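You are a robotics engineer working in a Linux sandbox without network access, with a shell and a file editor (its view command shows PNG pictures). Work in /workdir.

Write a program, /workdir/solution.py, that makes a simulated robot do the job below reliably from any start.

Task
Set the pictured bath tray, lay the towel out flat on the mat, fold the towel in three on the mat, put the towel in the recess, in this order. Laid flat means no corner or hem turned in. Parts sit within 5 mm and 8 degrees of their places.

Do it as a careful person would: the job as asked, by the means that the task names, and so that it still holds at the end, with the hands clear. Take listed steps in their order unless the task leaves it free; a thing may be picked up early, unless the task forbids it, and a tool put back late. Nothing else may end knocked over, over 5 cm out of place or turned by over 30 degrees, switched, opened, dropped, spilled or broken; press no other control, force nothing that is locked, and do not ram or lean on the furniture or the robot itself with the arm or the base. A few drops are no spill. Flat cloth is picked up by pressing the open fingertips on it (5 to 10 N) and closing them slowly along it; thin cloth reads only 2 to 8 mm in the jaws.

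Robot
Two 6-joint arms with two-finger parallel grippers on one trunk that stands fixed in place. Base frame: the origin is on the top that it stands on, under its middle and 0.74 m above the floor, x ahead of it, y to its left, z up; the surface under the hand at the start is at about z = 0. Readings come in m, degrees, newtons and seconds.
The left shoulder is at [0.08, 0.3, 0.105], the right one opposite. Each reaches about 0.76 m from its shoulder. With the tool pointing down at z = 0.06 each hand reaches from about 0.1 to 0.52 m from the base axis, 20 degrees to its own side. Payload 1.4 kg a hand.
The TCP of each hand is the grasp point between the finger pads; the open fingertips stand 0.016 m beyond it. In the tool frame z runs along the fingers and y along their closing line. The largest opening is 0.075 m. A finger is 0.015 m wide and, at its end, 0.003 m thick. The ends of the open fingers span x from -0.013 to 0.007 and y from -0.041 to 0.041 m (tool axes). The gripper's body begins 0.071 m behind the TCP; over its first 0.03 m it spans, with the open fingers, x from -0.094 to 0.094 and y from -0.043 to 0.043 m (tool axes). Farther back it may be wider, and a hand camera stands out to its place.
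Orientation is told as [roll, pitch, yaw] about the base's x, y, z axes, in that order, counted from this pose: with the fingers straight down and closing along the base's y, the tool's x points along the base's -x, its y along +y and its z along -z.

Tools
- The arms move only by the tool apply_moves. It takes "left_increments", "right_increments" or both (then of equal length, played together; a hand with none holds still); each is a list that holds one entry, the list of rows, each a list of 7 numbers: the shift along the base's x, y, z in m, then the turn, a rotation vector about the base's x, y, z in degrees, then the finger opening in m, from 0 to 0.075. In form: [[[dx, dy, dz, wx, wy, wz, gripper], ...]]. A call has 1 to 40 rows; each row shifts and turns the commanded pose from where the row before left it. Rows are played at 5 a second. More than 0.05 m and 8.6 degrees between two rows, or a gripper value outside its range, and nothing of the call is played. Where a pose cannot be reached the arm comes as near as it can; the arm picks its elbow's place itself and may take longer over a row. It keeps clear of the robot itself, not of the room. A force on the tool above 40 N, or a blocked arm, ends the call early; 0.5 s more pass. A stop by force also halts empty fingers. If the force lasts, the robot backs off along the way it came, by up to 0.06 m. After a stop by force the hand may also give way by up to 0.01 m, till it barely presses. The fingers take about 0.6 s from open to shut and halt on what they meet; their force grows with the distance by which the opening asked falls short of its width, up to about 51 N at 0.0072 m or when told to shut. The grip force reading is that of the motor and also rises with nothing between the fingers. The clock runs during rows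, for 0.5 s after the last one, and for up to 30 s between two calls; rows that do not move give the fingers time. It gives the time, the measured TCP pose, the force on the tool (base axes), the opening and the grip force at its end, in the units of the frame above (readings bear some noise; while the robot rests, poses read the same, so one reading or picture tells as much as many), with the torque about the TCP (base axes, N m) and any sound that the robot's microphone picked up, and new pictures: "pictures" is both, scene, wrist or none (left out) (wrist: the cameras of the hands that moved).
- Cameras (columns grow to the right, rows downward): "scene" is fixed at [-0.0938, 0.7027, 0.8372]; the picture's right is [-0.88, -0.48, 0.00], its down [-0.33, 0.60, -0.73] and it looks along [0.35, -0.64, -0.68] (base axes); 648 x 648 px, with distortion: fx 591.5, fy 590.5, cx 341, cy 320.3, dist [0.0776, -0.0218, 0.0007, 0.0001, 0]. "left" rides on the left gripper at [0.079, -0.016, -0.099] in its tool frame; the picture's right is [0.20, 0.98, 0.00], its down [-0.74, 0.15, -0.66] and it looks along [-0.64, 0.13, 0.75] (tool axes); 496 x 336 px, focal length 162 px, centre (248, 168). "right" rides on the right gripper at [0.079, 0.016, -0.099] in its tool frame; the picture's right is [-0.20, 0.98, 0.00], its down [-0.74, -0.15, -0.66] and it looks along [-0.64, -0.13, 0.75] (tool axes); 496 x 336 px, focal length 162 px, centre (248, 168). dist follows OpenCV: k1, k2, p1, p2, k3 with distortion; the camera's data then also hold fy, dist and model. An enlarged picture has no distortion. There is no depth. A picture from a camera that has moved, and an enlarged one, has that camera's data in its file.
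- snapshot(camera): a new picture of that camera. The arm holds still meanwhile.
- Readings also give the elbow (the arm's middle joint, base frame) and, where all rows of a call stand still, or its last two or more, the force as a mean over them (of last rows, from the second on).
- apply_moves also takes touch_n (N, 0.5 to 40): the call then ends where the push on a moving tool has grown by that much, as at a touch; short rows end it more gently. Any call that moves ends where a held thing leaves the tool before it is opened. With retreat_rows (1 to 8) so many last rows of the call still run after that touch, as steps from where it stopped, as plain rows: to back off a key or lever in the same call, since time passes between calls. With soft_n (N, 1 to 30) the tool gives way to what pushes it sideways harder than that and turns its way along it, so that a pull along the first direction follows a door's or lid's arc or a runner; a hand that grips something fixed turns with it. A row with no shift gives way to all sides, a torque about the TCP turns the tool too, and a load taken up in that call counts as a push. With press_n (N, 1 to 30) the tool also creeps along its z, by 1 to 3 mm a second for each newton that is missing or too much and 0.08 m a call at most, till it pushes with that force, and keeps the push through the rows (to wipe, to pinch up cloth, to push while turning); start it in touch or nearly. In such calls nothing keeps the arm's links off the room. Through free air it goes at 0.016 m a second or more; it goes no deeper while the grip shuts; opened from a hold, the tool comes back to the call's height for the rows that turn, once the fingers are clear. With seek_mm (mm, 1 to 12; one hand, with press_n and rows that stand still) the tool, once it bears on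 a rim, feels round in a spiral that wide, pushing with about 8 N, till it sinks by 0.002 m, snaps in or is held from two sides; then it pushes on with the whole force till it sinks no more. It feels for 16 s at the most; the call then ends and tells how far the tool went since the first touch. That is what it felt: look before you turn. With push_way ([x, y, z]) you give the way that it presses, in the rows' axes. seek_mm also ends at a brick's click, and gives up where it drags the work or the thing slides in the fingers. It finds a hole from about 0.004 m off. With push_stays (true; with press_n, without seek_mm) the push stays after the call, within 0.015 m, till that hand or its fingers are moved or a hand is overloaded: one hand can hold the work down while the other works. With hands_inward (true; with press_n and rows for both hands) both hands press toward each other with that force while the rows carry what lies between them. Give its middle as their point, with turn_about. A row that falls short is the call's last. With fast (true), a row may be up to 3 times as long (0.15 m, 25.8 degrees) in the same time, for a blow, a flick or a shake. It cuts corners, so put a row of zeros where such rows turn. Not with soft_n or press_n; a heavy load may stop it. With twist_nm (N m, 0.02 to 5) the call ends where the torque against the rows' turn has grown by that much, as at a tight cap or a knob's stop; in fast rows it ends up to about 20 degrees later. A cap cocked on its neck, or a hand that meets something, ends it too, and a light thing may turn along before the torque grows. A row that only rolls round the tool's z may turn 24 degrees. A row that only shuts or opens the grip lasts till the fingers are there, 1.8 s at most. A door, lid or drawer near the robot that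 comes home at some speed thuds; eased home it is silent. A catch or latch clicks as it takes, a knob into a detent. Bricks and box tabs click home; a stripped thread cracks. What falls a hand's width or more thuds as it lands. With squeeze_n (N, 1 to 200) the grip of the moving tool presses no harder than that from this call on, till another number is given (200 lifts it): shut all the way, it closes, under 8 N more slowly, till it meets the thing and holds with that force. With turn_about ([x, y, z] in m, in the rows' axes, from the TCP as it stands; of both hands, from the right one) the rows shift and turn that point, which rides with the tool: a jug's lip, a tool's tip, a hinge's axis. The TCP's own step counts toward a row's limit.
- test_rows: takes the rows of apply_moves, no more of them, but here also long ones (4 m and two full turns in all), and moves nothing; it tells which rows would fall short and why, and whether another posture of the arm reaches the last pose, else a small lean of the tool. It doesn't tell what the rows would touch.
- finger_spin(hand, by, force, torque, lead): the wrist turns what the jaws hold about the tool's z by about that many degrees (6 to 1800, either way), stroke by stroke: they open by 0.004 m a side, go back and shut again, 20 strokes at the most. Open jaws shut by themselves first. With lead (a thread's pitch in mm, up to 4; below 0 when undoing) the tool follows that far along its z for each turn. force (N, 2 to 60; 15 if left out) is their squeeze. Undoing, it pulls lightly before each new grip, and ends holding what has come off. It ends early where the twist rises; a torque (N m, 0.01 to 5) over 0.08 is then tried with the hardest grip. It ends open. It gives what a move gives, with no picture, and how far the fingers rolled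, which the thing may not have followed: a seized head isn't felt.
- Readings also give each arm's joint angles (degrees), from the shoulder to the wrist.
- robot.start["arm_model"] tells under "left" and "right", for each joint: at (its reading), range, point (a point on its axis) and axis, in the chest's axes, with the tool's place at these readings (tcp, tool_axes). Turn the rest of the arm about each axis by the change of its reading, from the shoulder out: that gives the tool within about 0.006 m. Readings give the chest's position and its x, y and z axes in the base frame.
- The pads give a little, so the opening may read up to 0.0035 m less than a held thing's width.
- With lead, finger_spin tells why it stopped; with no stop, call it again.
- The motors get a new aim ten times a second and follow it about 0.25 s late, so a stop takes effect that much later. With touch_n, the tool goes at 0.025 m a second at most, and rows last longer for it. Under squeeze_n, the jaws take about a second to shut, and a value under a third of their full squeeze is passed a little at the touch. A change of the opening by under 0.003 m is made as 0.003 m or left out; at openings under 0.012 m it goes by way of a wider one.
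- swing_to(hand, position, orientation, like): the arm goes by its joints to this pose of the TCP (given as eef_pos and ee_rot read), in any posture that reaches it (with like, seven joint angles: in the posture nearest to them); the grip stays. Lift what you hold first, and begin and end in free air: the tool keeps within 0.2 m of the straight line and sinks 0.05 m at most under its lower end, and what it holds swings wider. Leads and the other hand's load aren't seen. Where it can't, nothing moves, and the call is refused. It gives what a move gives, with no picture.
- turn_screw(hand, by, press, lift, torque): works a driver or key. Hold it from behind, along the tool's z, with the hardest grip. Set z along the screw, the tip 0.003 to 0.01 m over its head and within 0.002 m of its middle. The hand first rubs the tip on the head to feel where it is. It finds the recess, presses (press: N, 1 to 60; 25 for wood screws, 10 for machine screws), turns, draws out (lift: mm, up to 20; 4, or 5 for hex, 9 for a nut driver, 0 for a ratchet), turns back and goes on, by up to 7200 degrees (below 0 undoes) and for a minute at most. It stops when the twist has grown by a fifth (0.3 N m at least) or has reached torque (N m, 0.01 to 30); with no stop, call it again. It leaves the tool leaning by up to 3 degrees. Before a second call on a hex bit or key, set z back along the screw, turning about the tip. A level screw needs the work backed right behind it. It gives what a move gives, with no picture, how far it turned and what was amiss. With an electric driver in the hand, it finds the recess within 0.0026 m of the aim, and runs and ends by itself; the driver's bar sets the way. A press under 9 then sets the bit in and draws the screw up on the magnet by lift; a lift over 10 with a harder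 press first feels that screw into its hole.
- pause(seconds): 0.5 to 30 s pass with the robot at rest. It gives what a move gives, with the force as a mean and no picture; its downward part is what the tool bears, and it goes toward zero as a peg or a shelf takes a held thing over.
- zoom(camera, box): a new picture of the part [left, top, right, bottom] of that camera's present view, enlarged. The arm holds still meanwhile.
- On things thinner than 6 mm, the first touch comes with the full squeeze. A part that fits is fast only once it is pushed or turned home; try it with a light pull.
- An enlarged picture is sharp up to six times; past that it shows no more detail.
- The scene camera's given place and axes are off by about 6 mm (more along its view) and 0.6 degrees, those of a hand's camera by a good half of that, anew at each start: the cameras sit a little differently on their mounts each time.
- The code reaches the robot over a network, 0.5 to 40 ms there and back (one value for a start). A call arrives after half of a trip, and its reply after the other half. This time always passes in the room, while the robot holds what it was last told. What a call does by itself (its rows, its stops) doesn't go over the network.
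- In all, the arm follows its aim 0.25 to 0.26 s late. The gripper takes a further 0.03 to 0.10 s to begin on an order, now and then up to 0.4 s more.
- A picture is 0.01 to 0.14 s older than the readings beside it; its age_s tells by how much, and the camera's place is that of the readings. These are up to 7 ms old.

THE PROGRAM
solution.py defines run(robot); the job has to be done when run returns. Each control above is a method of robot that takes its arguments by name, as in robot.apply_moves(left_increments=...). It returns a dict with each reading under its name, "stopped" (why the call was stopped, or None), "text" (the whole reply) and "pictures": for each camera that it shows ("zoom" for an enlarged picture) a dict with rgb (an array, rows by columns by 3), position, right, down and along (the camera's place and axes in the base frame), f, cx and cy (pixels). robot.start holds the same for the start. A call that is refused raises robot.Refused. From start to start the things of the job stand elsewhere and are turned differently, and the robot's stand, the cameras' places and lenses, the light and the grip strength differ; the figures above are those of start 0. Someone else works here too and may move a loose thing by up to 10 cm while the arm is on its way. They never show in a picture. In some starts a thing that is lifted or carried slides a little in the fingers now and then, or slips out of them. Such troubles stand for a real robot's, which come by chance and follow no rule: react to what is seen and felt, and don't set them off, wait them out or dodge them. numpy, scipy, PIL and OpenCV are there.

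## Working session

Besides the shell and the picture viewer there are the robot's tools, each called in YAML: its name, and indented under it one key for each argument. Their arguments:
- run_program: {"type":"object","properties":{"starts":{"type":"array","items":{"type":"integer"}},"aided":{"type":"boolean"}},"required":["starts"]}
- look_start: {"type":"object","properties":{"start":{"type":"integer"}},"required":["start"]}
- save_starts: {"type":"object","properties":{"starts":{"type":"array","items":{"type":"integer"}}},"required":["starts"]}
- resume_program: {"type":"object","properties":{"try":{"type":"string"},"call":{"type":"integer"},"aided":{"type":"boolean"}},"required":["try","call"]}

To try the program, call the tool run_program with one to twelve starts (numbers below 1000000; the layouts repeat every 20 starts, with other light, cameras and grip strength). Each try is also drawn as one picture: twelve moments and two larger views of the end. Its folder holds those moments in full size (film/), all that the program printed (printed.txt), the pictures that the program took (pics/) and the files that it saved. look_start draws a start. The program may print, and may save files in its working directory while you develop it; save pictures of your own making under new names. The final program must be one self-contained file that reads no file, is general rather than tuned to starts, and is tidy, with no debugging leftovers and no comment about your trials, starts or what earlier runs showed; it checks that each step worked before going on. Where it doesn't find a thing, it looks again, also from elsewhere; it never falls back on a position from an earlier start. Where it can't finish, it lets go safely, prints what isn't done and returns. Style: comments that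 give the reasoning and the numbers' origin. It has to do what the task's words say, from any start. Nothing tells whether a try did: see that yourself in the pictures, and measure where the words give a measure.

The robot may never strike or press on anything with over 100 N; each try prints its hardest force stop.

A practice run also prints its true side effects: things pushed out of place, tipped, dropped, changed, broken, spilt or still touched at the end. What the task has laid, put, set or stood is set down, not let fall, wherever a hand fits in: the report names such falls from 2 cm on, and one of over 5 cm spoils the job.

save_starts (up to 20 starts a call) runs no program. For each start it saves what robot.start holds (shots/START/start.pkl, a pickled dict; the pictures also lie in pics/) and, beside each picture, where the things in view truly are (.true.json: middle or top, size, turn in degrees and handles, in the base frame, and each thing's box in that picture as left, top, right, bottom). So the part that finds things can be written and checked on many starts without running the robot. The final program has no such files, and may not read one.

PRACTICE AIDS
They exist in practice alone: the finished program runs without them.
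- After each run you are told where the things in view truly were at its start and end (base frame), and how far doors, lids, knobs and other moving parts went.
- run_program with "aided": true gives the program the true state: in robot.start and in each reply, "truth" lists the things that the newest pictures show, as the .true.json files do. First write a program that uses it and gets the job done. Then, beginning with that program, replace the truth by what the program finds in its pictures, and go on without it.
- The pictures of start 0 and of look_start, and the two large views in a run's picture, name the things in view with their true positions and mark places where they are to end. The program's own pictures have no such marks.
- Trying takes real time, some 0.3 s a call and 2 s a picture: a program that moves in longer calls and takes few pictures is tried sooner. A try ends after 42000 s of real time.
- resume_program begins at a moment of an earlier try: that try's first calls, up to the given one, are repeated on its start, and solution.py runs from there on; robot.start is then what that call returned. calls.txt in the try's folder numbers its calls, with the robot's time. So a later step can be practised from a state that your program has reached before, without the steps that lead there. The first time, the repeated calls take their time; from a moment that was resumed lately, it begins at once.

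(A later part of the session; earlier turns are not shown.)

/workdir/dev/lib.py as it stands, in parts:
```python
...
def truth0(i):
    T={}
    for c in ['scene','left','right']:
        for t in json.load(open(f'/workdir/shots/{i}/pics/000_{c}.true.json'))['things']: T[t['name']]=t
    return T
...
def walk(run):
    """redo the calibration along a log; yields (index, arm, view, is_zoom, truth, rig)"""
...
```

```bash
cd /workdir; cat src/c_motion.py
```

```text
# ---------------------------------------------------------------- keeping clear

def ball_gaps(balls, others):
    return np.linalg.norm(balls[:, None, :3] - others[:, :3], axis=2) - others[:, 3] - balls[:, 3:]


class Room:
    """What the arms must keep clear of."""

    def __init__(self, survey):
        self.survey = survey
        self.things = {}  # the tray's parts by name, as far as they have been found
        self.strangers = np.zeros((0, 4))  # balls round whatever else stands about

    def clearance(self, balls, but=(), table=True):
        """The least gap between the balls and the room, leaving out the things named."""
        points, tray = balls[:, :3], self.survey.tray
        local = apply(inverse(tray), points)
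        # The wall stands 0.41 m behind the tray's middle; the camera post rises between the arms.
        gaps = [card_clearance(points, tray), 0.41 - local[:, 0],
                np.hypot(np.maximum(points[:, 0] - 0.05, 0), points[:, 1]) - 0.05]
        if table:
            gaps.append(points[:, 2])
        if "tray" not in but:
            gaps.append(solid_distance(abs(local) - np.r_[TRAY_HALF, TRAY_TOP]))
        gaps += [thing.distance(points) for name, thing in self.things.items() if name not in but]
        least = (np.min(gaps, axis=0) - balls[:, 3]).min()
        low = balls[points[:, 2] - balls[:, 3] < 0.15]
        if len(self.strangers) and len(low):
            least = min(least, ball_gaps(low, self.strangers).min())
        return float(least)


# ---------------------------------------------------------------- moving and looking

def paced(curves, step=0.035, turn=5.5 * DEG):
    """Paths of equal length along curves {arm: share -> posture}, easing in and out.

    The default steps leave room under a row's limits (0.05 m, 8.6 degrees) for the joints' lag."""
    def posture(curve, share):
        q = curve(share)
        if q is None:
            raise Trouble("a pose on the way is out of reach")
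        return q

    shares, costs = np.linspace(0, 1, 13), np.full(12, 1e-6)
    for arm, curve in curves.items():
        tools = [arm.chain(posture(curve, share))[0] for share in shares]
        costs = np.maximum(costs, [max(norm(b[:3, 3] - a[:3, 3]) / step, norm(rotvec(b[:3, :3] @ a[:3, :3].T)) / turn)
                                   for a, b in zip(tools, tools[1:])])
    count = math.ceil(costs.sum() + (1.5 if costs.sum() > 0.3 else 0))
    rows = np.arange(count) + 0.5
    speeds = np.minimum(1, np.minimum(rows / 1.2, (count - rows) / 1.8))
    shares = np.interp(np.cumsum(speeds) / speeds.sum(), np.r_[0, np.cumsum(costs)] / costs.sum(), shares)
    return {arm: [posture(curve, share) for share in shares] for arm, curve in curves.items()}


def straight(arm, goal, start=None):
    """The curve that takes the hand along a straight line."""
    start = arm.hand() if start is None else start
    return lambda share: arm.solve(between(start, goal, share), margin=0.0)


def tips_at(place, axes):
    """The pose with the middle of the fingertips at this place."""
    return pose(place - TIP * axes[:, 2], axes)


def tips_of(tool):
    return apply(tool, [0, 0, TIP])


def leaning(arm, tool):
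    """The posture for a pose, with the fingers leant outward about their tips as far as reach needs."""
    tips = tips_of(tool)

    def leant(angle):
        return arm.solve(tips_at(tips, rot(angle * level(arm.bearing(tips) - 90 * DEG)) @ tool[:3, :3]))

    enough = next((angle for angle in np.radians(np.arange(0, 90, 6)) if leant(angle) is not None), None)
    if enough is None:
        return None
    for step in np.radians([3, 1.5, 0.75, 0.4, 0.2, 0.1]):
        if enough >= step and leant(enough - step) is not None:
            enough -= step
    return leant(enough)


def by_joints(start, goal):
    return lambda share: start + share * (goal - start)


class Rig:
    """Both arms with their cameras, and what is known of the room."""

    def __init__(self, robot):
        self.robot = robot
        self.arms = self.left, self.right = [Arm(name, robot.start) for name in ("left", "right")]
        self.survey = self.room = None
        self.whites = {arm: [] for arm in self.arms}
        self.lookouts = {arm: self.list_lookouts(arm) for arm in self.arms}

    def other(self, arm):
        return self.left if arm is self.right else self.right

    def play(self, paths, grips=None, rest=0, **options):
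        """Run paths {arm: postures}, with openings {arm: one a row}; returns why it stopped, or None."""
        grips = {arm: list((grips or {}).get(arm, [arm.grip])) for arm in paths}
        count = max(len(rows) for rows in [*paths.values(), *grips.values()]) + rest
        commands = {arm: arm.aims(path) for arm, path in paths.items()}
        for arm in paths:
            commands[arm] += commands[arm][-1:] * (count + 1 - len(commands[arm]))
            grips[arm] += grips[arm][-1:] * (count - len(grips[arm]))
        row = 0
        while row < count:  # halve the rows that reversing joints have made too long
            steps = np.array([arm.rows(commands[arm][row:row + 2], [0])[0] for arm in paths])
            if max(np.linalg.norm(steps[:, :3], axis=1) / 0.049) < 1 > max(np.linalg.norm(steps[:, 3:6], axis=1) / 8.4):
                row += 1
                continue
            for arm in paths:
                commands[arm].insert(row + 1, (commands[arm][row] + commands[arm][row + 1]) / 2)
                grips[arm].insert(row, grips[arm][row])
            count += 1
        for first in range(0, count, 40):
            rows = {arm: arm.rows(commands[arm][first:first + 41], grips[arm][first:first + 40]) for arm in paths}
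            before = {arm: arm.q for arm in paths}
            reply = self.robot.apply_moves(
                **{arm.name + "_increments": [np.array(rows[arm]).tolist()] for arm in paths}, **options)
            for arm in self.arms:
                arm.read(reply)
            for arm in paths:
                arm.grip = rows[arm][-1][6]
                arm.anchor(before[arm], None if reply["stopped"] or "press_n" in options
                           else commands[arm][first:first + 41])
            if reply["stopped"]:
                return reply["stopped"]
        return None

    def move(self, paths, grips=None, rest=0, **options):
        """As `play`, for moves that nothing should stop."""
        stopped = self.play(paths, grips, rest, **options)
        if stopped:
            raise Trouble(f"a move was {stopped}")

    def set_grip(self, widths, rest=0, **options):
        self.move({arm: [] for arm in widths}, {arm: [width] for arm, width in widths.items()}, rest, **options)

    def slide(self, goals, step=0.035, rest=0):
        """Take the hands {arm: pose} there along straight lines."""
        self.move(paced({arm: straight(arm, goal) for arm, goal in goals.items()}, step), rest=rest)

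    def settle(self, goals, within=0.001):
        """Work off what friction has left of the way to the poses."""
        for _ in range(3):
            off = {arm: arm.solve(goal, margin=0.0) for arm, goal in goals.items()
                   if norm(arm.hand()[:3, 3] - goal[:3, 3]) > within}
            off = {arm: by_joints(arm.q, q) for arm, q in off.items() if q is not None}
            if off:
                self.move(paced(off), rest=1)

    def gap(self, arm, q, width=None, load=None, beside=None, **options):
        """The arm's clearance in a posture, also from its own foot.

        `load` are balls that ride with the tool, `beside` is the other arm's posture."""
        balls = arm.outline(q, arm.width if width is None else width)
        if load is not None:
            balls = np.vstack([balls, np.column_stack([apply(arm.hand(q), load[:, :3]), load[:, 3]])])
        other = self.other(arm)
        return min(self.room.clearance(balls, **options),
                   ball_gaps(balls, other.bulk(other.q if beside is None else beside)).min(),
                   ball_gaps(balls[:len(HAND_SKIN) + 4], np.array([[*arm.foot[:2], z, 0.052] for z in (0.04, 0.1)])).min())

    def route(self, arm, goal, **options):
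        """Postures to pass on the way to a goal, and the least clearance on that way."""
        def leaning_back(q, angle):  # raises the hand and draws it in
            return q - [0, angle * DEG, 0, 0, 0, 0]

        # Near its ends a way cannot be clearer than the ends themselves.
        ends = [self.gap(arm, q, **options) for q in (arm.q, goal)]
        best = (-math.inf, None)
        for up, down in ((0, 0), (0, 12), (12, 0), (15, 15), (30, 30), (45, 45)):
            stops = [arm.q] + [leaning_back(arm.q, up)] * (up > 0) + [leaning_back(goal, down)] * (down > 0) + [goal]
            way = [a + share * (b - a) for a, b in zip(stops, stops[1:])
                   for share in np.linspace(0, 1, 2 + int(abs(b - a).max() / (4 * DEG)))]
            least = min(self.gap(arm, q, **options) for q in way)
            if least > best[0]:
                best = (least, stops)
            if least > min(0.025, min(ends) - 0.003):
                break
        return best[1], best[0] - min(0.0, *ends)

    def travel(self, arm, goal, grip=None, rest=0, **options):
        """Go to a posture through free air."""
        stops, least = self.route(arm, goal, width=max(arm.width, grip or 0), **options)
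        if least < -0.003:
            raise Trouble(f"the {arm.name} arm has no clear way")
        path = [q for a, b in zip(stops, stops[1:]) for q in paced({arm: by_joints(a, b)})[arm]]
        self.move({arm: path}, None if grip is None else {arm: [grip]}, rest)

    def travel_together(self, goals, grip=None):
        """Take one or both arms to postures {arm: goal}, at once where that way is clear."""
        if len(goals) == 2:
            paths = paced({arm: by_joints(arm.q, goal) for arm, goal in goals.items()})
            if all(self.gap(arm, q, FULL_OPEN, beside=beside) > 0.015
                   for arm in goals for q, beside in zip(paths[arm], paths[self.other(arm)])):
                return self.move(paths, None if grip is None else {arm: [grip] for arm in goals})
        for arm in sorted(goals, key=lambda arm: -self.route(arm, goals[arm])[1]):
            self.travel(arm, goals[arm], grip)

    def view(self, arm, picture, white=None):
        """A hand camera's picture, with both arms masked out."""
        view = View(picture, arm.camera(), white)
        for solid in hand_solids(arm.width):
            view.hide(apply(arm.hand(), solid))
        other = self.other(arm)
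        view.hide_balls(np.vstack([other.bulk(other.q), arm.links_as_balls(arm.q)[6:]]))
        return view

    def look(self, arm):
        """A picture from where the hand is; if it shows tray or mat, it also feeds the calibration."""
        picture = self.robot.snapshot(camera=arm.name)["pictures"][arm.name]
        arm.read_pose(camera_pose(picture) @ inverse(arm.mount), arm.q)  # the arm may have crept on
        view = self.view(arm, picture)
        self.whites[arm].append(view.white)
        view.white = np.median(self.whites[arm], axis=0)
        if self.survey:
            view, view.fitted = self.survey.locate(view, arm, arm.q)
        return view

    def look_closer(self, arm, view, points):
        """An enlargement of the part of the last picture that holds these points."""
        pixels = view.project(points)
        low, high = pixels.min(axis=0), pixels.max(axis=0)
        size = view.size * np.clip(((high - low) / view.size).max(), 1 / 5, 1)
        corner = np.clip((low + high - size) / 2, 0, view.size - size)
        reply = self.robot.zoom(camera=arm.name, box=[int(edge) for edge in (*corner, *(corner + size))])
        return self.view(arm, reply["pictures"]["zoom"], view.white).at(view.frame)

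    @staticmethod
    def list_lookouts(arm):
        """Postures with the hand above everything on the table, and their cameras' poses."""
        grid = itertools.product([0], (-25, -10, 5, 20, 35, 50), (40, 58, 76, 94, 112), (30, 55, 80),
                                 (40, 65, 90, 115, 140), (-110, -75, -40, 0, 40, 75, 110))
        postures = np.radians(list(grid))
        tools = np.array([arm.chain(q)[0] for q in postures])
        cameras = tools @ arm.mount
        keep = (np.minimum(tools[:, 2, 3], cameras[:, 2, 3]) > 0.145) & (cameras[:, 2, 2] < -0.3)
        return postures[keep], cameras[keep]

    def lookout(self, arm, points, distance, elevation, earlier=()):
        """The posture that best shows the points: from about this distance and elevation,
        from other sides than the earlier views, and without a long way to go."""
        postures, cameras = self.lookouts[arm]
        blank = View({"rgb": np.zeros((336, 496, 3)), "f": 162, "cx": 248, "cy": 168}, arm.mount, np.ones(3))
        for solid in hand_solids(FULL_OPEN):
            blank.hide(solid, 0.006)
        blank = blank.at(np.eye(4))
        options, scores = [], []
        for swing in arm.bearing(points.mean(axis=0)) + np.radians(np.arange(-60, 61, 15)):
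            frames = pose(arm.foot, rot(swing * UP)) @ pose(-arm.foot) @ cameras
            sights = points - frames[:, None, :3, 3]
            ranges = np.linalg.norm(sights, axis=2)
            pixels = blank.project(sights @ frames[:, :3, :3])
            worth = blank.shows(pixels) * above(np.minimum(pixels, blank.size - pixels).min(axis=2), 14, 8)
            worth *= np.exp(-((np.arcsin(-sights[..., 2] / ranges) - elevation) / (40 * DEG)) ** 2
                            - (np.log(ranges / distance) / 0.8) ** 2)
            for view in earlier:
                old = (points - view.eye) / np.linalg.norm(points - view.eye, axis=1, keepdims=True)
                parallax = np.linalg.norm(sights / ranges[..., None] - old, axis=2)
                worth *= np.where(view.shows(view.project(points)), np.clip(parallax / 0.7, 0.1, 0.8), 1)
            options.append(postures + [arm.signs[0] * swing, 0, 0, 0, 0, 0])
            scores.append(worth.mean(axis=1) * np.exp(-0.12 * abs(options[-1] - arm.q).max(axis=1)))
        options = np.vstack(options)
        for q in options[np.argsort(-np.concatenate(scores))[:400]]:
            if self.room is None:
                return q
            rays = points + np.linspace(0.1, 1, 10)[:, None, None] * (arm.camera(q)[:3, 3] - points)
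            blocked = (card_clearance(rays, self.survey.tray) < 0).any(axis=0)
            if self.gap(arm, q, FULL_OPEN) > 0.035 and blocked.mean() < 0.15:
                return q
        raise Trouble(f"the {arm.name} arm has no place to look from")

    def look_at(self, arm, points, distance, elevation, earlier=()):
        self.travel(arm, self.lookout(arm, points, distance, elevation, earlier), rest=1)
        return self.look(arm)


# The cameras look down from 0.47 m in these postures (degrees), with the hands above the card.
OVERVIEW = {"left": (12, -10, 76, 80, 65, 110), "right": (45, -10, 76, 80, 115, -110)}


def find_workplace(rig):
    """Find tray and mat, and calibrate both arms against them."""
    rig.move(paced({arm: by_joints(arm.q, arm.q - np.radians([0, 25, 0, 0, 0, 0])) for arm in rig.arms}))
    views = []
    for outward_turn in (0, 30, 60):
        goals = {arm: np.radians(OVERVIEW[arm.name]) - [outward_turn * DEG, 0, 0, 0, 0, 0] for arm in rig.arms}
        rig.move(paced({arm: by_joints(arm.q, q) for arm, q in goals.items()}), rest=1)
        scene = rig.robot.snapshot(camera="scene")["pictures"]["scene"]
        views += [View(scene, camera_pose(scene))] + [rig.look(arm) for arm in rig.arms]
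        tray = find_rectangle(views, like_wood, TRAY_HALF, TRAY_TOP)
        mat = find_rectangle(views, like_mat, np.full(2, MAT_HALF), 0.0)
        if tray is None or mat is None:
            continue
        survey = Survey(rig.arms, tray, mat)
        if any([survey.locate(view.at(arm.camera()), arm, arm.q)[1] for arm, view in zip(rig.arms, views[-2:])]):
            rig.survey, rig.room = survey, Room(survey)
            return
    raise Trouble("tray and mat were not found")


def calibrate(rig, arm, points):
    """Look at points on tray or mat from three sides in working postures."""
    views = []
    for _ in range(6):
        views.append(rig.look_at(arm, points, 0.22, 55 * DEG, views))
        if sum(view.fitted for view in views) == 3:
            return
    raise Trouble(f"the {arm.name} camera does not recognise tray or mat")
```

```bash
cd /workdir; cat dev/e4.py dev/rec.py dev/lib.py dev/build.py dev/dry.py dev/fake.py dev/t3.py dev/t4.py
```

```text
def pinch_axes(rig, arm, spot, closing, opening, play=60, near=None):
    options=[]
    for off in range(-play,play+1,10):
        for side in (90,-90):
            for tilt in range(-44,45,4):
                options.append((abs(off)*1.0+abs(tilt)*(0.5 if tilt>0 else .8)+abs(wrap(closing+(side+off)*DEG-(arm.bearing(spot) if near is None else near)))/DEG*(.1 if near is None else .6),closing+(side+off)*DEG,tilt*DEG))
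    for cost,yaw,tilt in sorted(options):
        axes=tool_axes(yaw,tilt)
        qs=[arm.solve(tips_at(spot+z*UP,axes),4*DEG) for z in (-.012,.03)]
        if all(q is not None for q in qs) and rig.gap(arm,qs[1],opening,beside=np.radians([0,-60,60,0,90,0]))>.012: return axes,cost
    raise Trouble(f'no pinch {arm.name} {spot}')
def sweep(rig,keys,step=.03,**options):
    def curve(arm,poses):
        def f(s):
            k=min(int(s*(len(poses)-1)),len(poses)-2);u=s*(len(poses)-1)-k
            return leaning(arm,tips_at((1-u)*tips_of(poses[k])+u*tips_of(poses[k+1]),between(poses[k],poses[k+1],u)[:3,:3]))
        return f
    return rig.play(paced({arm:curve(arm,[arm.hand()]+list(p)) for arm,p in keys.items()},step),**options)
def state(rig,t):
    r=LOG[-1][2]
    note(t,r['stopped'],*[f"{a.name[0]}: tip{tips_of(a.hand())} F{r.get(a.name+'_ft_force')} w{a.width}" for a in rig.arms])
def pinch(rig,spots,opening,near={}):
    poses={a:tips_at(p,pinch_axes(rig,a,p,c,opening,60,near.get(a))[0]) for a,(p,c) in spots.items()}
    note('pinch',{a.name:(tips_of(T),round(heading(T[:3,1])/DEG),round(math.acos(-T[2,2])/DEG)) for a,T in poses.items()})
    rig.travel_together({a:leaning(a,shifted(T,.1*UP)) for a,T in poses.items()},opening)
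    sweep(rig,{a:[shifted(T,.025*UP)] for a,T in poses.items()})
    rig.slide({a:shifted(T,.011*UP) for a,T in poses.items()});rig.settle({a:shifted(T,.011*UP) for a,T in poses.items()},.002);state(rig,'low')
    rig.play({a:[] for a in poses},rest=6,press_n=7,push_way=[0,0,-1]);state(rig,'pressed')
    rig.play({a:[] for a in poses},{a:np.linspace(opening,0,6)[1:] for a in poses},press_n=7,push_way=[0,0,-1]);state(rig,'shut')
    sweep(rig,{a:[shifted(a.hand(),.04*UP)] for a in poses});state(rig,'lifted')
    return poses
def peek(rig,arms):
    for a in arms:
        v=View(rig.robot.start['pictures'][a.name],a.camera());rig.look_closer(a,v,tips_of(a.hand())+.045*BALL)
def scene(rig,c,size):
    p=rig.robot.start['pictures']['scene'];v=View(p,camera_pose(p));u=v.project(c);h=min(324,max(54,size/2*p['f']/v.depth(c)));u=np.clip(u,h,648-h)
    rig.robot.zoom(camera='scene',box=[int(u[0]-h),int(u[1]-h),int(u[0]+h),int(u[1]+h)])
def corners(rig):
    rec=TRUTH['recess'];T=rig.survey.tray@inverse(flat_pose(rec['top'][0],rec['top'][1],0)@pose([0,-RECESS_Y,0]))
    t=TRUTH['towel'];return apply(T,t['own_corners']),apply(T,t['centre'])
def look_towel(rig,t):
    L,R=rig.arms;C,c=corners(rig);c=c*[1,1,0] if t in('start','recess') else apply(rig.survey.mat,[0,0,0])
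    area=c+table_grid((-.18,.19),(-.18,.19),.09).reshape(-1,3)
    if t!='start': rig.travel(R,np.radians([0,-10,94,80,90,0]))
    v=rig.look_at(L,area,.42,85*DEG);w=rig.look_closer(L,v,area);tw=TRUTH['towel']
    note('TOWEL',t,v.fitted,tw['own_corners'],tw['lies_open'],tw['top_z']);return w
def release(rig,arms,style,opening,ways):
    if style==1: rig.play({a:[] for a in arms},{a:np.linspace(0,opening,4)[1:] for a in arms})
    if style==2:
        rig.play({a:[] for a in arms},rest=4,press_n=2,push_way=[0,0,-1]);rig.play({a:[] for a in arms},{a:np.linspace(0,opening,4)[1:] for a in arms},press_n=2,push_way=[0,0,-1])
    if style==3:
        rig.play({a:[] for a in arms},{a:[.014] for a in arms});sweep(rig,{a:[shifted(a.hand(),.035*ways[a])] for a in arms},.01)
    state(rig,'released')
    sweep(rig,{a:[shifted(a.hand(),.03*UP),shifted(a.hand(),.11*UP)] for a in arms})
def corner_spot(C,k,j,var):
    ang,a,b,opening=var;other=[m for m in((k+1)%4,(k-1)%4) if m!=j][0]
    e=unit((C[j]-C[k])*[1,1,0]);n=np.cross(UP,e);n*=np.sign(n@(C[other]-C[k]) or 1)
    return (C[k]+a*e+b*n)*[1,1,0],heading(math.cos(ang*DEG)*e-math.sin(ang*DEG)*n)
def hang_lay(rig,poses,turn,var,style):
    L,R=rig.arms;mat=rig.survey.mat;d=norm(tips_of(L.hand())-tips_of(R.hand()));d=min(d,.25)
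    yaw={a:np.clip(heading(-poses[a][:3,0])+turn,*((-100*DEG,55*DEG) if a is L else (-45*DEG,100*DEG))) for a in poses};note('yaws',np.degrees(list(yaw.values())))
    def at(x,z,d,tilt): return {a:tips_at(apply(mat,[x,s*d/2,z]),rot([0,-tilt*DEG,0])@tool_axes(yaw[a])) for a,s in((L,1),(R,-1))}
    mid=at(.08,.17,d,20);top=at(.13,.33,d,50)
    sweep(rig,{a:[mid[a],top[a]] for a in poses});state(rig,'up')
    sweep(rig,{a:[at(.15,.33,d+.005,50)[a]] for a in poses});state(rig,'pre')
    sweep(rig,{a:[at(.15,.33,.38,50)[a]] for a in poses},step=.005,touch_n=4);state(rig,'taut')
    d=norm(tips_of(L.hand())-tips_of(R.hand()));note('taut distance',d);scene(rig,apply(mat,[.15,0,.17]),.5);d-=.004
    ends={}
    for a,s in((L,1),(R,-1)):
        p=apply(mat,[-.145,s*d/2,0]);ends[a]=tips_at(p,pinch_axes(rig,a,p,yaw[a]+90*DEG,var[3],0)[0]) if 0 else tips_at(p,tool_axes(yaw[a]))
    keys=[at(.15-.295*s-.03*math.sin(math.pi*s),.29-.275*s,d,45*(1-s)) for s in np.linspace(0,1,6)]
    sweep(rig,{a:[k[a] for k in keys] for a in poses},.025);state(rig,'down')
    g={a:shifted(ends[a],.006*UP) for a in poses};rig.slide(g);rig.settle(g,.002);state(rig,'laid');peek(rig,rig.arms)
    release(rig,rig.arms,style,var[3],{a:-mat[:3,0] for a in poses})
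def edge_pair(rig,C,far):
    order=np.argsort(C[:,0]);pair=order[2:] if far else order[:2];return sorted(pair,key=lambda k:-C[k][1])
VARS={'V3':(0,.022,.014,.034),'V1a':(90,.016,.022,.034),'V1b':(90,.016,.010,.034),'V2':(45,.018,.018,.032),'V4':(-45,.016,.016,.034)}
PLAN=[('V3',1),('V3',2),('V3',3),('V1a',1),('V1a',3),('V1b',1),('V1b',3),('V2',1),('V2',2),('V2',3),('V4',1),('V4',3)]
def run(robot):
    lay=layout(robot);robot=Rec(robot);name,style=PLAN[lay%12];var=VARS[name];note(lay,name,style)
    try:
        rig=Rig(robot);L,R=rig.arms
        find_workplace(rig);mat=rig.survey.mat
        calibrate(rig,R,apply(rig.survey.tray,table_grid((-.15,.16),(-.1,.11),.1).reshape(-1,3)))
        area=apply(rig.survey.tray,table_grid((-.3,.31),(-.38,-.1),.065).reshape(-1,3));views=[]
        for k in range(4): views.append(rig.look_at(R,area,.35,60*DEG,views))
        calibrate(rig,L,apply(rig.survey.mat,table_grid((-.18,.19),(-.25,.0),.09).reshape(-1,3)))
        look_towel(rig,'start');C,c=corners(rig);mat=rig.survey.mat
        d=unit((c-C[2])*[1,1,0]);P=pinch(rig,{L:(C[2]*[1,1,0]+.026*d,heading(d)+90*DEG)},.034)
        g=apply(mat,[-.05,-.11,0]);ax=pinch_axes(rig,L,g,heading(P[L][:3,1]),.034,90,heading(-P[L][:3,0]))[0]
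        sweep(rig,{L:[tips_at(g+.035*UP,ax)]},.025);sweep(rig,{L:[tips_at(g+.008*UP,ax)]});release(rig,[L],1,.034,None)
        w=look_towel(rig,'dragged');C,c=corners(rig)
        def expo(k):
            pts=C[k]+.03*np.array([level(a) for a in np.arange(0,6.28,.3)]);return like_towel(w.tint(w.project(pts))).mean()
        j=min((1,3),key=expo);note('exposure',expo(1),expo(3),j)
        def inward(k):
            ways=np.array([level(a) for a in np.arange(0,6.28,.3)]);return unit(like_towel(w.tint(w.project(C[k]+.03*ways)))@ways+1e-3*unit((c-C[k])*[1,1,0]))
        e=heading(C[j]-C[2]);turn=wrap(90*DEG-e)
        P=pinch(rig,{a:(C[k]*[1,1,0]+.026*inward(k),heading(inward(k))+90*DEG) for a,k in((L,j),(R,2))},.034);peek(rig,rig.arms)
        P={a:pose(T[:3,3],tool_axes(np.clip(heading(-T[:3,0])+turn,a.bearing(T[:3,3])-50*DEG,a.bearing(T[:3,3])+50*DEG))) for a,T in P.items()}
        hang_lay(rig,P,0,var,style);look_towel(rig,'lay1');C,c=corners(rig)
        l,r=edge_pair(rig,C,True);P=pinch(rig,{L:corner_spot(C,l,r,var),R:corner_spot(C,r,l,var)},var[3]);peek(rig,rig.arms)
        hang_lay(rig,P,wrap(90*DEG-heading(C[l]-C[r])),var,style);look_towel(rig,'lay2');C,c=corners(rig)
        way=unit((C[edge_pair(rig,C,True)].mean(axis=0)-C[edge_pair(rig,C,False)].mean(axis=0))*[1,1,0])
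        for far in(True,False):
            l,r=edge_pair(rig,C,far);sp={L:corner_spot(C,l,r,var),R:corner_spot(C,r,l,var)};P=pinch(rig,sp,var[3]);peek(rig,rig.arms);w_=-way if far else way
            span=.2-2*var[2]-.01;keys={};ends={}
            for a in P:
                g=sp[a][0]+span*w_;ax=pinch_axes(rig,a,g,heading(P[a][:3,1]),var[3],60,heading(-P[a][:3,0]))[0]
                ends[a]=tips_at(g+(.009 if far else .013)*UP,ax)
                keys[a]=[shifted(between(P[a],ends[a],s),z*UP) for s,z in((.2,.055),(.45,.07),(.75,.05),(1,.012))]
            sweep(rig,keys,.02);rig.slide(ends);rig.settle(ends,.002);state(rig,'folded');peek(rig,rig.arms);release(rig,rig.arms,style,var[3],{a:w_ for a in P})
            look_towel(rig,f'fold{far}')
            if far: C0=C;C=corners(rig)[0];C[edge_pair(rig,C0,True)]=C0[edge_pair(rig,C0,True)]
        c=corners(rig)[1]*[1,1,0];e=np.cross(UP,way);ins,op,cl=[(.012,.045,0),(.03,.045,0),(.02,.065,90),(.02,.04,90)][lay%4];note('carry',ins,op,cl)
        P=pinch(rig,{L:(c+(.15-ins)*e,heading(e)+cl*DEG),R:(c-(.15-ins)*e,heading(e)+cl*DEG)},op,{L:-90*DEG,R:-90*DEG} if cl else {});peek(rig,rig.arms)
        d=norm(tips_of(L.hand())-tips_of(R.hand()));goal=apply(rig.survey.tray,[0,RECESS_Y,0]);turn=wrap(heading(rig.survey.tray[:3,0]*(-1 if cl else 1))-heading(e))
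        def held(s,z): return {a:tips_at(c+s*(goal-c)+z*UP+sd*d/2*level(heading(e)+s*turn),rot(s*turn*UP)@tool_axes(heading(-P[a][:3,0]))) for a,sd in((L,1),(R,-1))}
        keys=[held(0,.08)]+[held(s,.085) for s in np.linspace(.2,1,5)]
        sweep(rig,{a:[k[a] for k in keys] for a in P},.025);state(rig,'over');scene(rig,goal+.05*UP,.45)
        sweep(rig,{a:[held(1,.014)[a]] for a in P},.012);state(rig,'in');release(rig,rig.arms,1,op,None)
        look_towel(rig,'recess')
    except Exception: note(traceback.format_exc());print(traceback.format_exc()[-150:])
    save_log()
# ---------------- dev harness
import pickle,time,traceback
np.set_printoptions(precision=3,suppress=True,linewidth=170)
LOG=[];TRUTH={};NOTES=[];T0=time.time();CLOCK=[0.0]
class Rec:
    def __init__(s,r):
        s.r=r;s.start=r.start;s.Refused=r.Refused;s.n=0
        s.keep('start',{},r.start)
    def keep(s,name,kw,rep):
        for t in rep.get('truth') or []: TRUTH[t['name']]=dict(t,seen=len(LOG))
        CLOCK[0]=rep.get('time_s',CLOCK[0])
        d={k:v for k,v in rep.items() if k!='pictures'}
        d['pictures']={c:dict(p,rgb=cv2.imencode('.png',np.asarray(p['rgb'])[...,::-1])[1].tobytes()) for c,p in (rep.get('pictures') or {}).items()}
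        LOG.append((name,kw,d,time.time()-T0))
    def __getattr__(s,name):
        def call(**kw):
            rep=getattr(s.r,name)(**kw);s.keep(name,kw,rep);return rep
        return call
def note(*a):
    line=f'[{len(LOG)-1} {CLOCK[0]:.0f}s] '+' '.join(str(x) for x in a);NOTES.append(line)
def save_log(extra=None):
    pickle.dump(dict(log=LOG,extra=extra),open('log.pkl','wb'));open('notes.txt','w').write('\n'.join(NOTES)+'\n')
def layout(robot):
    p=np.r_[robot.start['left_eef_pos'],robot.start['right_eef_pos'],robot.start['pictures']['scene']['position']]
    return int(np.argmin(np.abs(np.array(KEYS)-p).sum(axis=1)))
import sys,glob,json,pickle,os,time
import numpy as np,cv2
for _f in sorted(glob.glob('/workdir/src/*.py')): exec(compile(open(_f).read(),_f,'exec'))
np.set_printoptions(precision=3,suppress=True,linewidth=170)
def start(i): return pickle.load(open(f'/workdir/shots/{i}/start.pkl','rb'))
def truth0(i):
    T={}
    for c in ['scene','left','right']:
        for t in json.load(open(f'/workdir/shots/{i}/pics/000_{c}.true.json'))['things']: T[t['name']]=t
    return T
def loadpic(path):
    c=json.load(open(path+'.json'));c['rgb']=cv2.imread(path+'.png')[...,::-1].copy();return c
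def dots(view,pts,k=2,col=(255,0,0),im=None):
    if im is None: im=cv2.resize(view.rgb[...,::-1],None,fx=k,fy=k,interpolation=cv2.INTER_CUBIC)
    for u,v in np.clip(pts,-99,9999)*k: cv2.circle(im,(int(u),int(v)),1,col,-1)
    return im
def tile(ims,cols,out='/workdir/v/s.png'):
    h=max(i.shape[0] for i in ims);w=max(i.shape[1] for i in ims);rows=-(-len(ims)//cols);c=np.zeros((rows*h,cols*w,3),np.uint8)
    for k,i in enumerate(ims): c[k//cols*h:k//cols*h+i.shape[0],k%cols*w:k%cols*w+i.shape[1]]=i
    cv2.imwrite(out,c)
def label(im,t):
    im=np.ascontiguousarray(im);cv2.putText(im,t,(3,13),0,.45,(0,0,0),3);cv2.putText(im,t,(3,13),0,.45,(0,255,255),1);return im
def load(run):
    d=pickle.load(open(f'/workdir/runs/{run}/log.pkl' if not run.endswith('pkl') else run,'rb'))
    return d['log'],d['extra']
def unpack(rep):
    rep=dict(rep);rep['pictures']={c:dict(p,rgb=cv2.imdecode(np.frombuffer(p['rgb'],np.uint8),1)[...,::-1].copy()) for c,p in rep['pictures'].items()};return rep
class Stub:
    def snapshot(s,camera): return s.rep
    def zoom(s,**k): return s.rep
def walk(run):
    """redo the calibration along a log; yields (index, arm, view, is_zoom, truth, rig)"""
    log,_=load(run);st=Stub();st.start=unpack(log[0][2]);rig=Rig(st);truth={};views=[];last={}
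    for k,(name,kw,rep,wall) in enumerate(log):
        for t in rep.get('truth') or []: truth[t['name']]=dict(t,seen=k)
        if 'left_ee_rot' in rep:
            for a in rig.arms:a.read(rep)
        if name not in('snapshot','zoom'): continue
        st.rep=rep=unpack(rep)
        if kw['camera']=='scene':
            p=list(rep['pictures'].values())[0];views.append(View(p,camera_pose(p)));yield k,None,views[-1],name=='zoom',truth,rig;continue
        arm=getattr(rig,kw['camera'])
        if name=='zoom':
            v=rig.view(arm,rep['pictures']['zoom'],last[arm].white).at(last[arm].frame);v.fitted=last[arm].fitted;yield k,arm,v,True,truth,rig;continue
        v=last[arm]=rig.look(arm)
        if rig.survey is None:
            views.append(v)
            if arm is rig.right:
                tray=find_rectangle(views,like_wood,TRAY_HALF,TRAY_TOP);mat=find_rectangle(views,like_mat,np.full(2,MAT_HALF),0.0)
                rig.survey=Survey(rig.arms,tray,mat);rig.room=Room(rig.survey)
                for a,w in zip(rig.arms,views[-2:]):
                    w,ok=rig.survey.locate(w.at(a.camera()),a,a.q);w.fitted=ok;last[a]=w;yield k,a,w,False,truth,rig
        else: yield k,arm,v,False,truth,rig
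def to_est(rig,truth):
    """transform from the true base frame to the survey's frame (through the tray)"""
    rec=truth['recess'];return rig.survey.tray@inverse(flat_pose(rec['top'][0],rec['top'][1],(rec['yaw']+90)*DEG)@pose([0,-RECESS_Y,0]))
def overlay(v,rig,k=1):
    P=np.vstack([apply(rig.survey.tray,np.vstack([TRAY_RIM,TRAY_HOLLOWS])[:,:3]),apply(rig.survey.mat,MAT_RIM[:,:3])]);P=P[v.depth(P)>.02][::2]
    im=cv2.resize(v.rgb[...,::-1],None,fx=k,fy=k,interpolation=cv2.INTER_CUBIC)
    for u,w in np.clip(v.project(P),-9,9999)*k:
        if 0<=int(w)<im.shape[0] and 0<=int(u)<im.shape[1]: im[int(w),int(u)]=(0,0,255)
    return im
def ortho(v,xr,yr,step=.002,z=0.0):
    g=table_grid(xr,yr,step)[::-1,::-1]+z*UP;px=v.project(g);im=v.sample(px,v.rgb.astype(np.float32))*((px>0)&(px<v.size)).all(axis=-1)[...,None]
    return np.ascontiguousarray(im[...,::-1].astype(np.uint8)),lambda p:(int((g[0,0,1]-p[1])/step),int((g[0,0,0]-p[0])/step))
def runs(n): return sorted([os.path.basename(p) for p in glob.glob(f'/workdir/runs/{n}_*')],key=lambda s:int(s.split('start')[1]))
import sys,glob,pickle,numpy as np
src=''.join(open(f).read() for f in sorted(glob.glob('/workdir/src/*.py'))).rstrip()+'\n'
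if len(sys.argv)>1:
    K=[]
    for i in range(20):
        s=pickle.load(open(f'/workdir/shots/{i}/start.pkl','rb'));K.append(np.r_[s['left_eef_pos'],s['right_eef_pos'],s['pictures']['scene']['position']].round(3).tolist())
    src+=f'KEYS={K}\n'+open('/workdir/dev/rec.py').read()+''.join(open(f).read() for f in sys.argv[1:])
open('/workdir/solution.py','w').write(src);compile(src,'s','exec');print(len(src.split('\n')),'lines')
from fake import *
import lib
# dry run: python3 dry.py layout exp.py
i=int(sys.argv[1]);G=globals();G.update({k:v for k,v in vars(lib).items() if not k.startswith('__')});G=vars(lib)
G['KEYS']=[np.r_[start(k)['left_eef_pos'],start(k)['right_eef_pos'],start(k)['pictures']['scene']['position']] for k in range(20)]
exec(open('/workdir/dev/rec.py').read(),G)
for f in sys.argv[2:]: exec(compile(open(f).read(),f,'exec'),G)
T=truth0(i);rec=np.array(T['recess']['top'][:2])
G['find_rectangle']=lambda v,l,h,z:np.r_[rec+([0,-.049] if z else [.005,.271]),0]
Survey.locate=lambda s,v,a,q:(v,True)
os.chdir('/tmp');t=time.process_time();G['run'](Fake(i));print('\n'.join(G['NOTES']));print('cpu',time.process_time()-t)
from lib import *
class Refused(Exception): pass
class Fake:
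    """kinematic stand-in: checks row limits and reach"""
    Refused=Refused
    def __init__(s,i):
        s.start=start(i);s.start['truth']=list(truth0(i).values());s.arms={h:Arm(h,s.start) for h in('left','right')};s.t=0
        s.cmd={h:a.chain(a.q)[0] for h,a in s.arms.items()}
    def reply(s,stop=None):
        r=dict(stopped=stop,text='',time_s=s.t,pictures={},truth=s.start['truth'])
        for h,a in s.arms.items():
            T=a.chain(a.q)[0];r[h+'_eef_pos']=T[:3,3];r[h+'_ee_rot']=Rotation.from_matrix(T[:3,:3]@tool_axes(0).T).as_euler('xyz',degrees=True)
            r[h+'_joint angles']=np.insert(np.degrees(a.q),2,0);r[h+'_gripper_width']=a.width;r[h+'_ft_force']=[0,0,0];r[h+'_grasp_force']=0
        return r
    def apply_moves(s,**kw):
        n=0
        for h,a in s.arms.items():
            for row in kw.get(h+'_increments',[[]])[0]:
                row=np.array(row)
                if norm(row[:3])>.05 or norm(row[3:6])>8.6 or not 0<=row[6]<=.075: raise Refused(f'row {row}')
                s.cmd[h]=nudged(s.cmd[h],np.r_[row[:3],row[3:6]*DEG]);q=a.unchain(s.cmd[h])
                if q is None or (q<a.limits[:,0]).any() or (q>a.limits[:,1]).any(): print('UNREACHABLE',h,q if q is None else np.degrees(q));return s.reply('falls short')
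                a.q=np.clip(a.q,q-a.lag,q+a.lag);a.width=max(row[6],.004)
            n=max(n,len(kw.get(h+'_increments',[[]])[0]))
        assert 1<=n<=40
        s.t+=.5+.2*n;return s.reply()
    def snapshot(s,camera):
        r=s.reply();r['pictures']={camera:s.start['pictures'][camera]};return r
    def zoom(s,camera,box):
        r=s.reply();r['pictures']={'zoom':s.start['pictures'][camera]};return r
    def pause(s,seconds): s.t+=seconds;return s.reply()
from lib import *
ims=[]
for k,arm,v,z,truth,rig in walk(sys.argv[1]):
    if arm is None: continue
    ims.append(label(overlay(v,rig),f'{k} {arm.name} {v.fitted}'))
tile(ims,4)
from lib import *
rows=[];keep={}
for run in runs('008'):
    notes=open(f'/workdir/runs/{run}/notes.txt').read().split('\n');idx={int(l[1:].split()[0]):l.split('TOWEL')[1].split()[0] for l in notes if 'TOWEL' in l}
    row=[]
    for k,arm,v,z,truth,rig in walk(run):
        if k in idx:
            T=to_est(rig,truth);t=truth['towel'];c=apply(T,t['centre']);C=apply(T,t['own_corners'])
            im,f=ortho(v,(c[0]-.21,c[0]+.21),(c[1]-.21,c[1]+.21),.0015)
            for j,p in enumerate(C): cv2.circle(im,f(p),3,(0,0,255),1);cv2.putText(im,str(j),f(p),0,.45,(0,0,255),1)
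            row.append(label(im[:280,:280],f"{run[9:]} {notes[0][7:] if not row else ''} {idx[k]} {t['lies_open']}"));keep[run,idx[k]]=(v,C,t)
    rows+=row+[np.zeros((280,280,3),np.uint8)]*(7-len(row)) if row else []
tile(rows[:42],7,'/workdir/v/s.png');tile(rows[42:],7,'/workdir/v/s2.png')
```

View /workdir/start0/pics/000_scene.png

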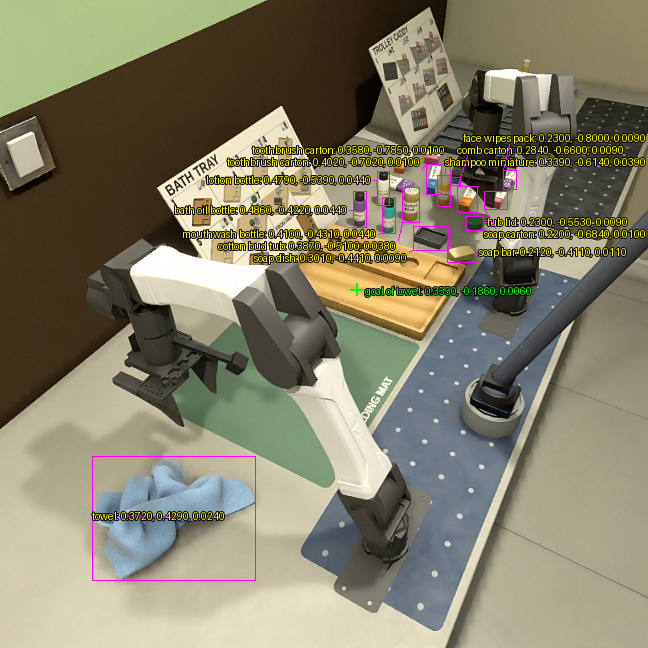

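```bash
cd /workdir/dev; time python3 t3.py 008_start8; cat ../runs/008_start8/notes.txt | tail -20
```

```text
[0 0s] 8 V2 2
[17 33s] Traceback (most recent call last):
  File "solution.py", line 1125, in run
    calibrate(rig,R,apply(rig.survey.tray,table_grid((-.15,.16),(-.1,.11),.1).reshape(-1,3)))
    ~~~~~~~~~^^^^^^^^^^^^^^^^^^^^^^^^^^^^^^^^^^^^^^^^^^^^^^^^^^^^^^^^^^^^^^^^^^^^^^^^^^^^^^^^
  File "solution.py", line 1015, in calibrate
    raise Trouble(f"the {arm.name} camera does not recognise tray or mat")
<run_path>.Trouble: the right camera does not recognise tray or mat

real	0m1.858s
user	0m1.974s
sys	0m0.078s
```

View /workdir/v/s.png

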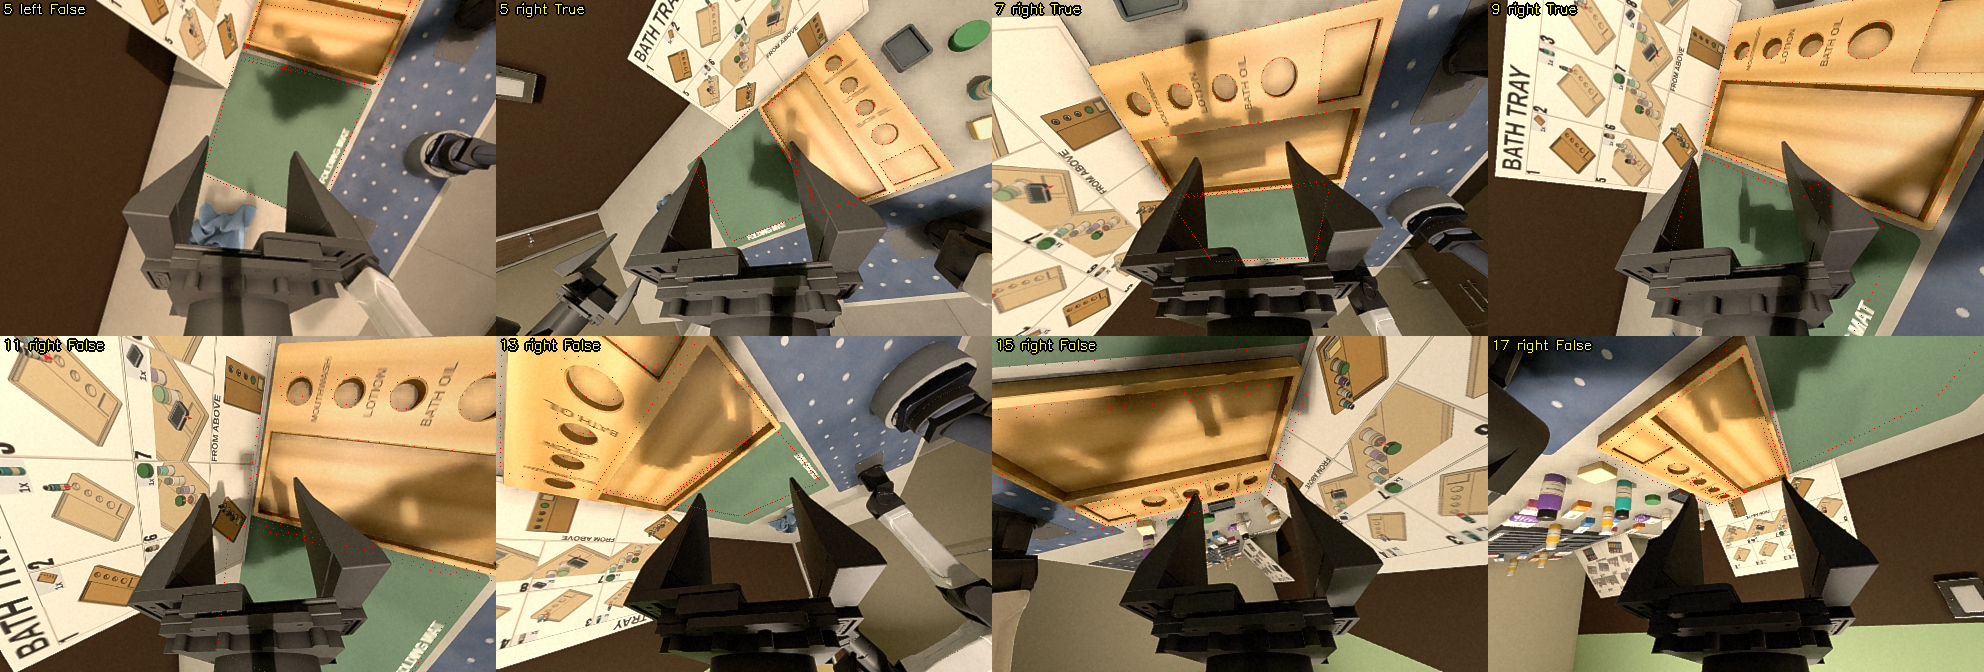

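```bash
cd /workdir/dev; cat > t6.py <<'E'
from lib import *
for i in range(20):
    T=truth0(i);print(i,{k:T['mat'].get(k) for k in('top','centre','size','yaw')} if 'mat' in T else None, T['towel'].get('size'),T['recess']['size'])
for k,arm,v,z,truth,rig in walk('008_start8'):
    if arm is None: continue
    print(k,arm.name,v.fitted,rig.survey.places,np.degrees(arm.error[:6]),v.white)
E
python3 t6.py
```

```text
0 {'top': [0.36, 0.085, 0.0], 'centre': None, 'size': [0.37, 0.37], 'yaw': -90.0} None [0.135, 0.333]
1 None None [0.135, 0.333]
2 {'top': [0.36, 0.085, 0.0], 'centre': None, 'size': [0.37, 0.37], 'yaw': -90.0} None [0.135, 0.333]
3 {'top': [0.36, 0.085, 0.0], 'centre': None, 'size': [0.37, 0.37], 'yaw': -90.0} None [0.135, 0.333]
4 {'top': [0.36, 0.085, 0.0], 'centre': None, 'size': [0.37, 0.37], 'yaw': -90.0} None [0.135, 0.333]
5 {'top': [0.36, 0.085, 0.0], 'centre': None, 'size': [0.37, 0.37], 'yaw': -90.0} None [0.135, 0.333]
6 {'top': [0.36, 0.085, 0.0], 'centre': None, 'size': [0.37, 0.37], 'yaw': -90.0} None [0.135, 0.333]
7 {'top': [0.36, 0.085, 0.0], 'centre': None, 'size': [0.37, 0.37], 'yaw': -90.0} None [0.135, 0.333]
8 {'top': [0.36, 0.085, 0.0], 'centre': None, 'size': [0.37, 0.37], 'yaw': -90.0} None [0.135, 0.333]
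9 {'top': [0.36, 0.185, 0.0], 'centre': None, 'size': [0.37, 0.37], 'yaw': -90.0} None [0.135, 0.333]
10 {'top': [0.36, 0.085, 0.0], 'centre': None, 'size': [0.37, 0.37], 'yaw': -90.0} None [0.135, 0.333]
11 {'top': [0.36, 0.085, 0.0], 'centre': None, 'size': [0.37, 0.37], 'yaw': -90.0} None [0.135, 0.333]
12 {'top': [0.36, 0.085, 0.0], 'centre': None, 'size': [0.37, 0.37], 'yaw': -90.0} None [0.135, 0.333]
13 {'top': [0.31, 0.085, 0.0], 'centre': None, 'size': [0.37, 0.37], 'yaw': -90.0} None [0.135, 0.333]
14 {'top': [0.36, 0.085, 0.0], 'centre': None, 'size': [0.37, 0.37], 'yaw': -90.0} None [0.135, 0.333]
15 {'top': [0.36, 0.185, 0.0], 'centre': None, 'size': [0.37, 0.37], 'yaw': -90.0} None [0.135, 0.333]
16 {'top': [0.36, 0.085, 0.0], 'centre': None, 'size': [0.37, 0.37], 'yaw': -90.0} None [0.135, 0.333]
17 {'top': [0.36, 0.085, 0.0], 'centre': None, 'size': [0.37, 0.37], 'yaw': -90.0} None [0.135, 0.333]
18 {'top': [0.36, 0.085, 0.0], 'centre': None, 'size': [0.37, 0.37], 'yaw': -90.0} None [0.135, 0.333]
19 {'top': [0.36, 0.135, 0.0], 'centre': None, 'size': [0.37, 0.37], 'yaw': -90.0} None [0.135, 0.333]
5 left False [ 0.35  -0.215 -0.052  0.375  0.08   0.   ] [0. 0. 0. 0. 0. 0.] [143.669 140.31  117.183]
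5 right True [ 0.358 -0.229 -0.027  0.388  0.099 -0.012] [ 0.634 -1.917 -0.569 -0.059  2.133 -1.054] [169.845 155.631 130.581]
7 right True [ 0.36  -0.234 -0.028  0.39   0.093 -0.014] [ 0.884 -6.016 -1.508 -0.409  2.119 -0.928] [177.549 161.856 134.939]
9 right True [ 0.358 -0.241 -0.023  0.387  0.088 -0.012] [ 0.591 -7.021 -0.929  0.089  1.512 -1.539] [185.252 168.081 139.297]
11 right False [ 0.358 -0.241 -0.023  0.387  0.088 -0.012] [ 0.591 -7.021 -0.929  0.089  1.512 -1.539] [187.837 170.431 140.751]
13 right False [ 0.358 -0.241 -0.023  0.387  0.088 -0.012] [ 0.591 -7.021 -0.929  0.089  1.512 -1.539] [185.252 168.081 139.297]
15 right False [ 0.358 -0.241 -0.023  0.387  0.088 -0.012] [ 0.591 -7.021 -0.929  0.089  1.512 -1.539] [185.656 170.431 139.659]
17 right False [ 0.358 -0.241 -0.023  0.387  0.088 -0.012] [ 0.591 -7.021 -0.929  0.089  1.512 -1.539] [186.059 172.78  139.297]
```

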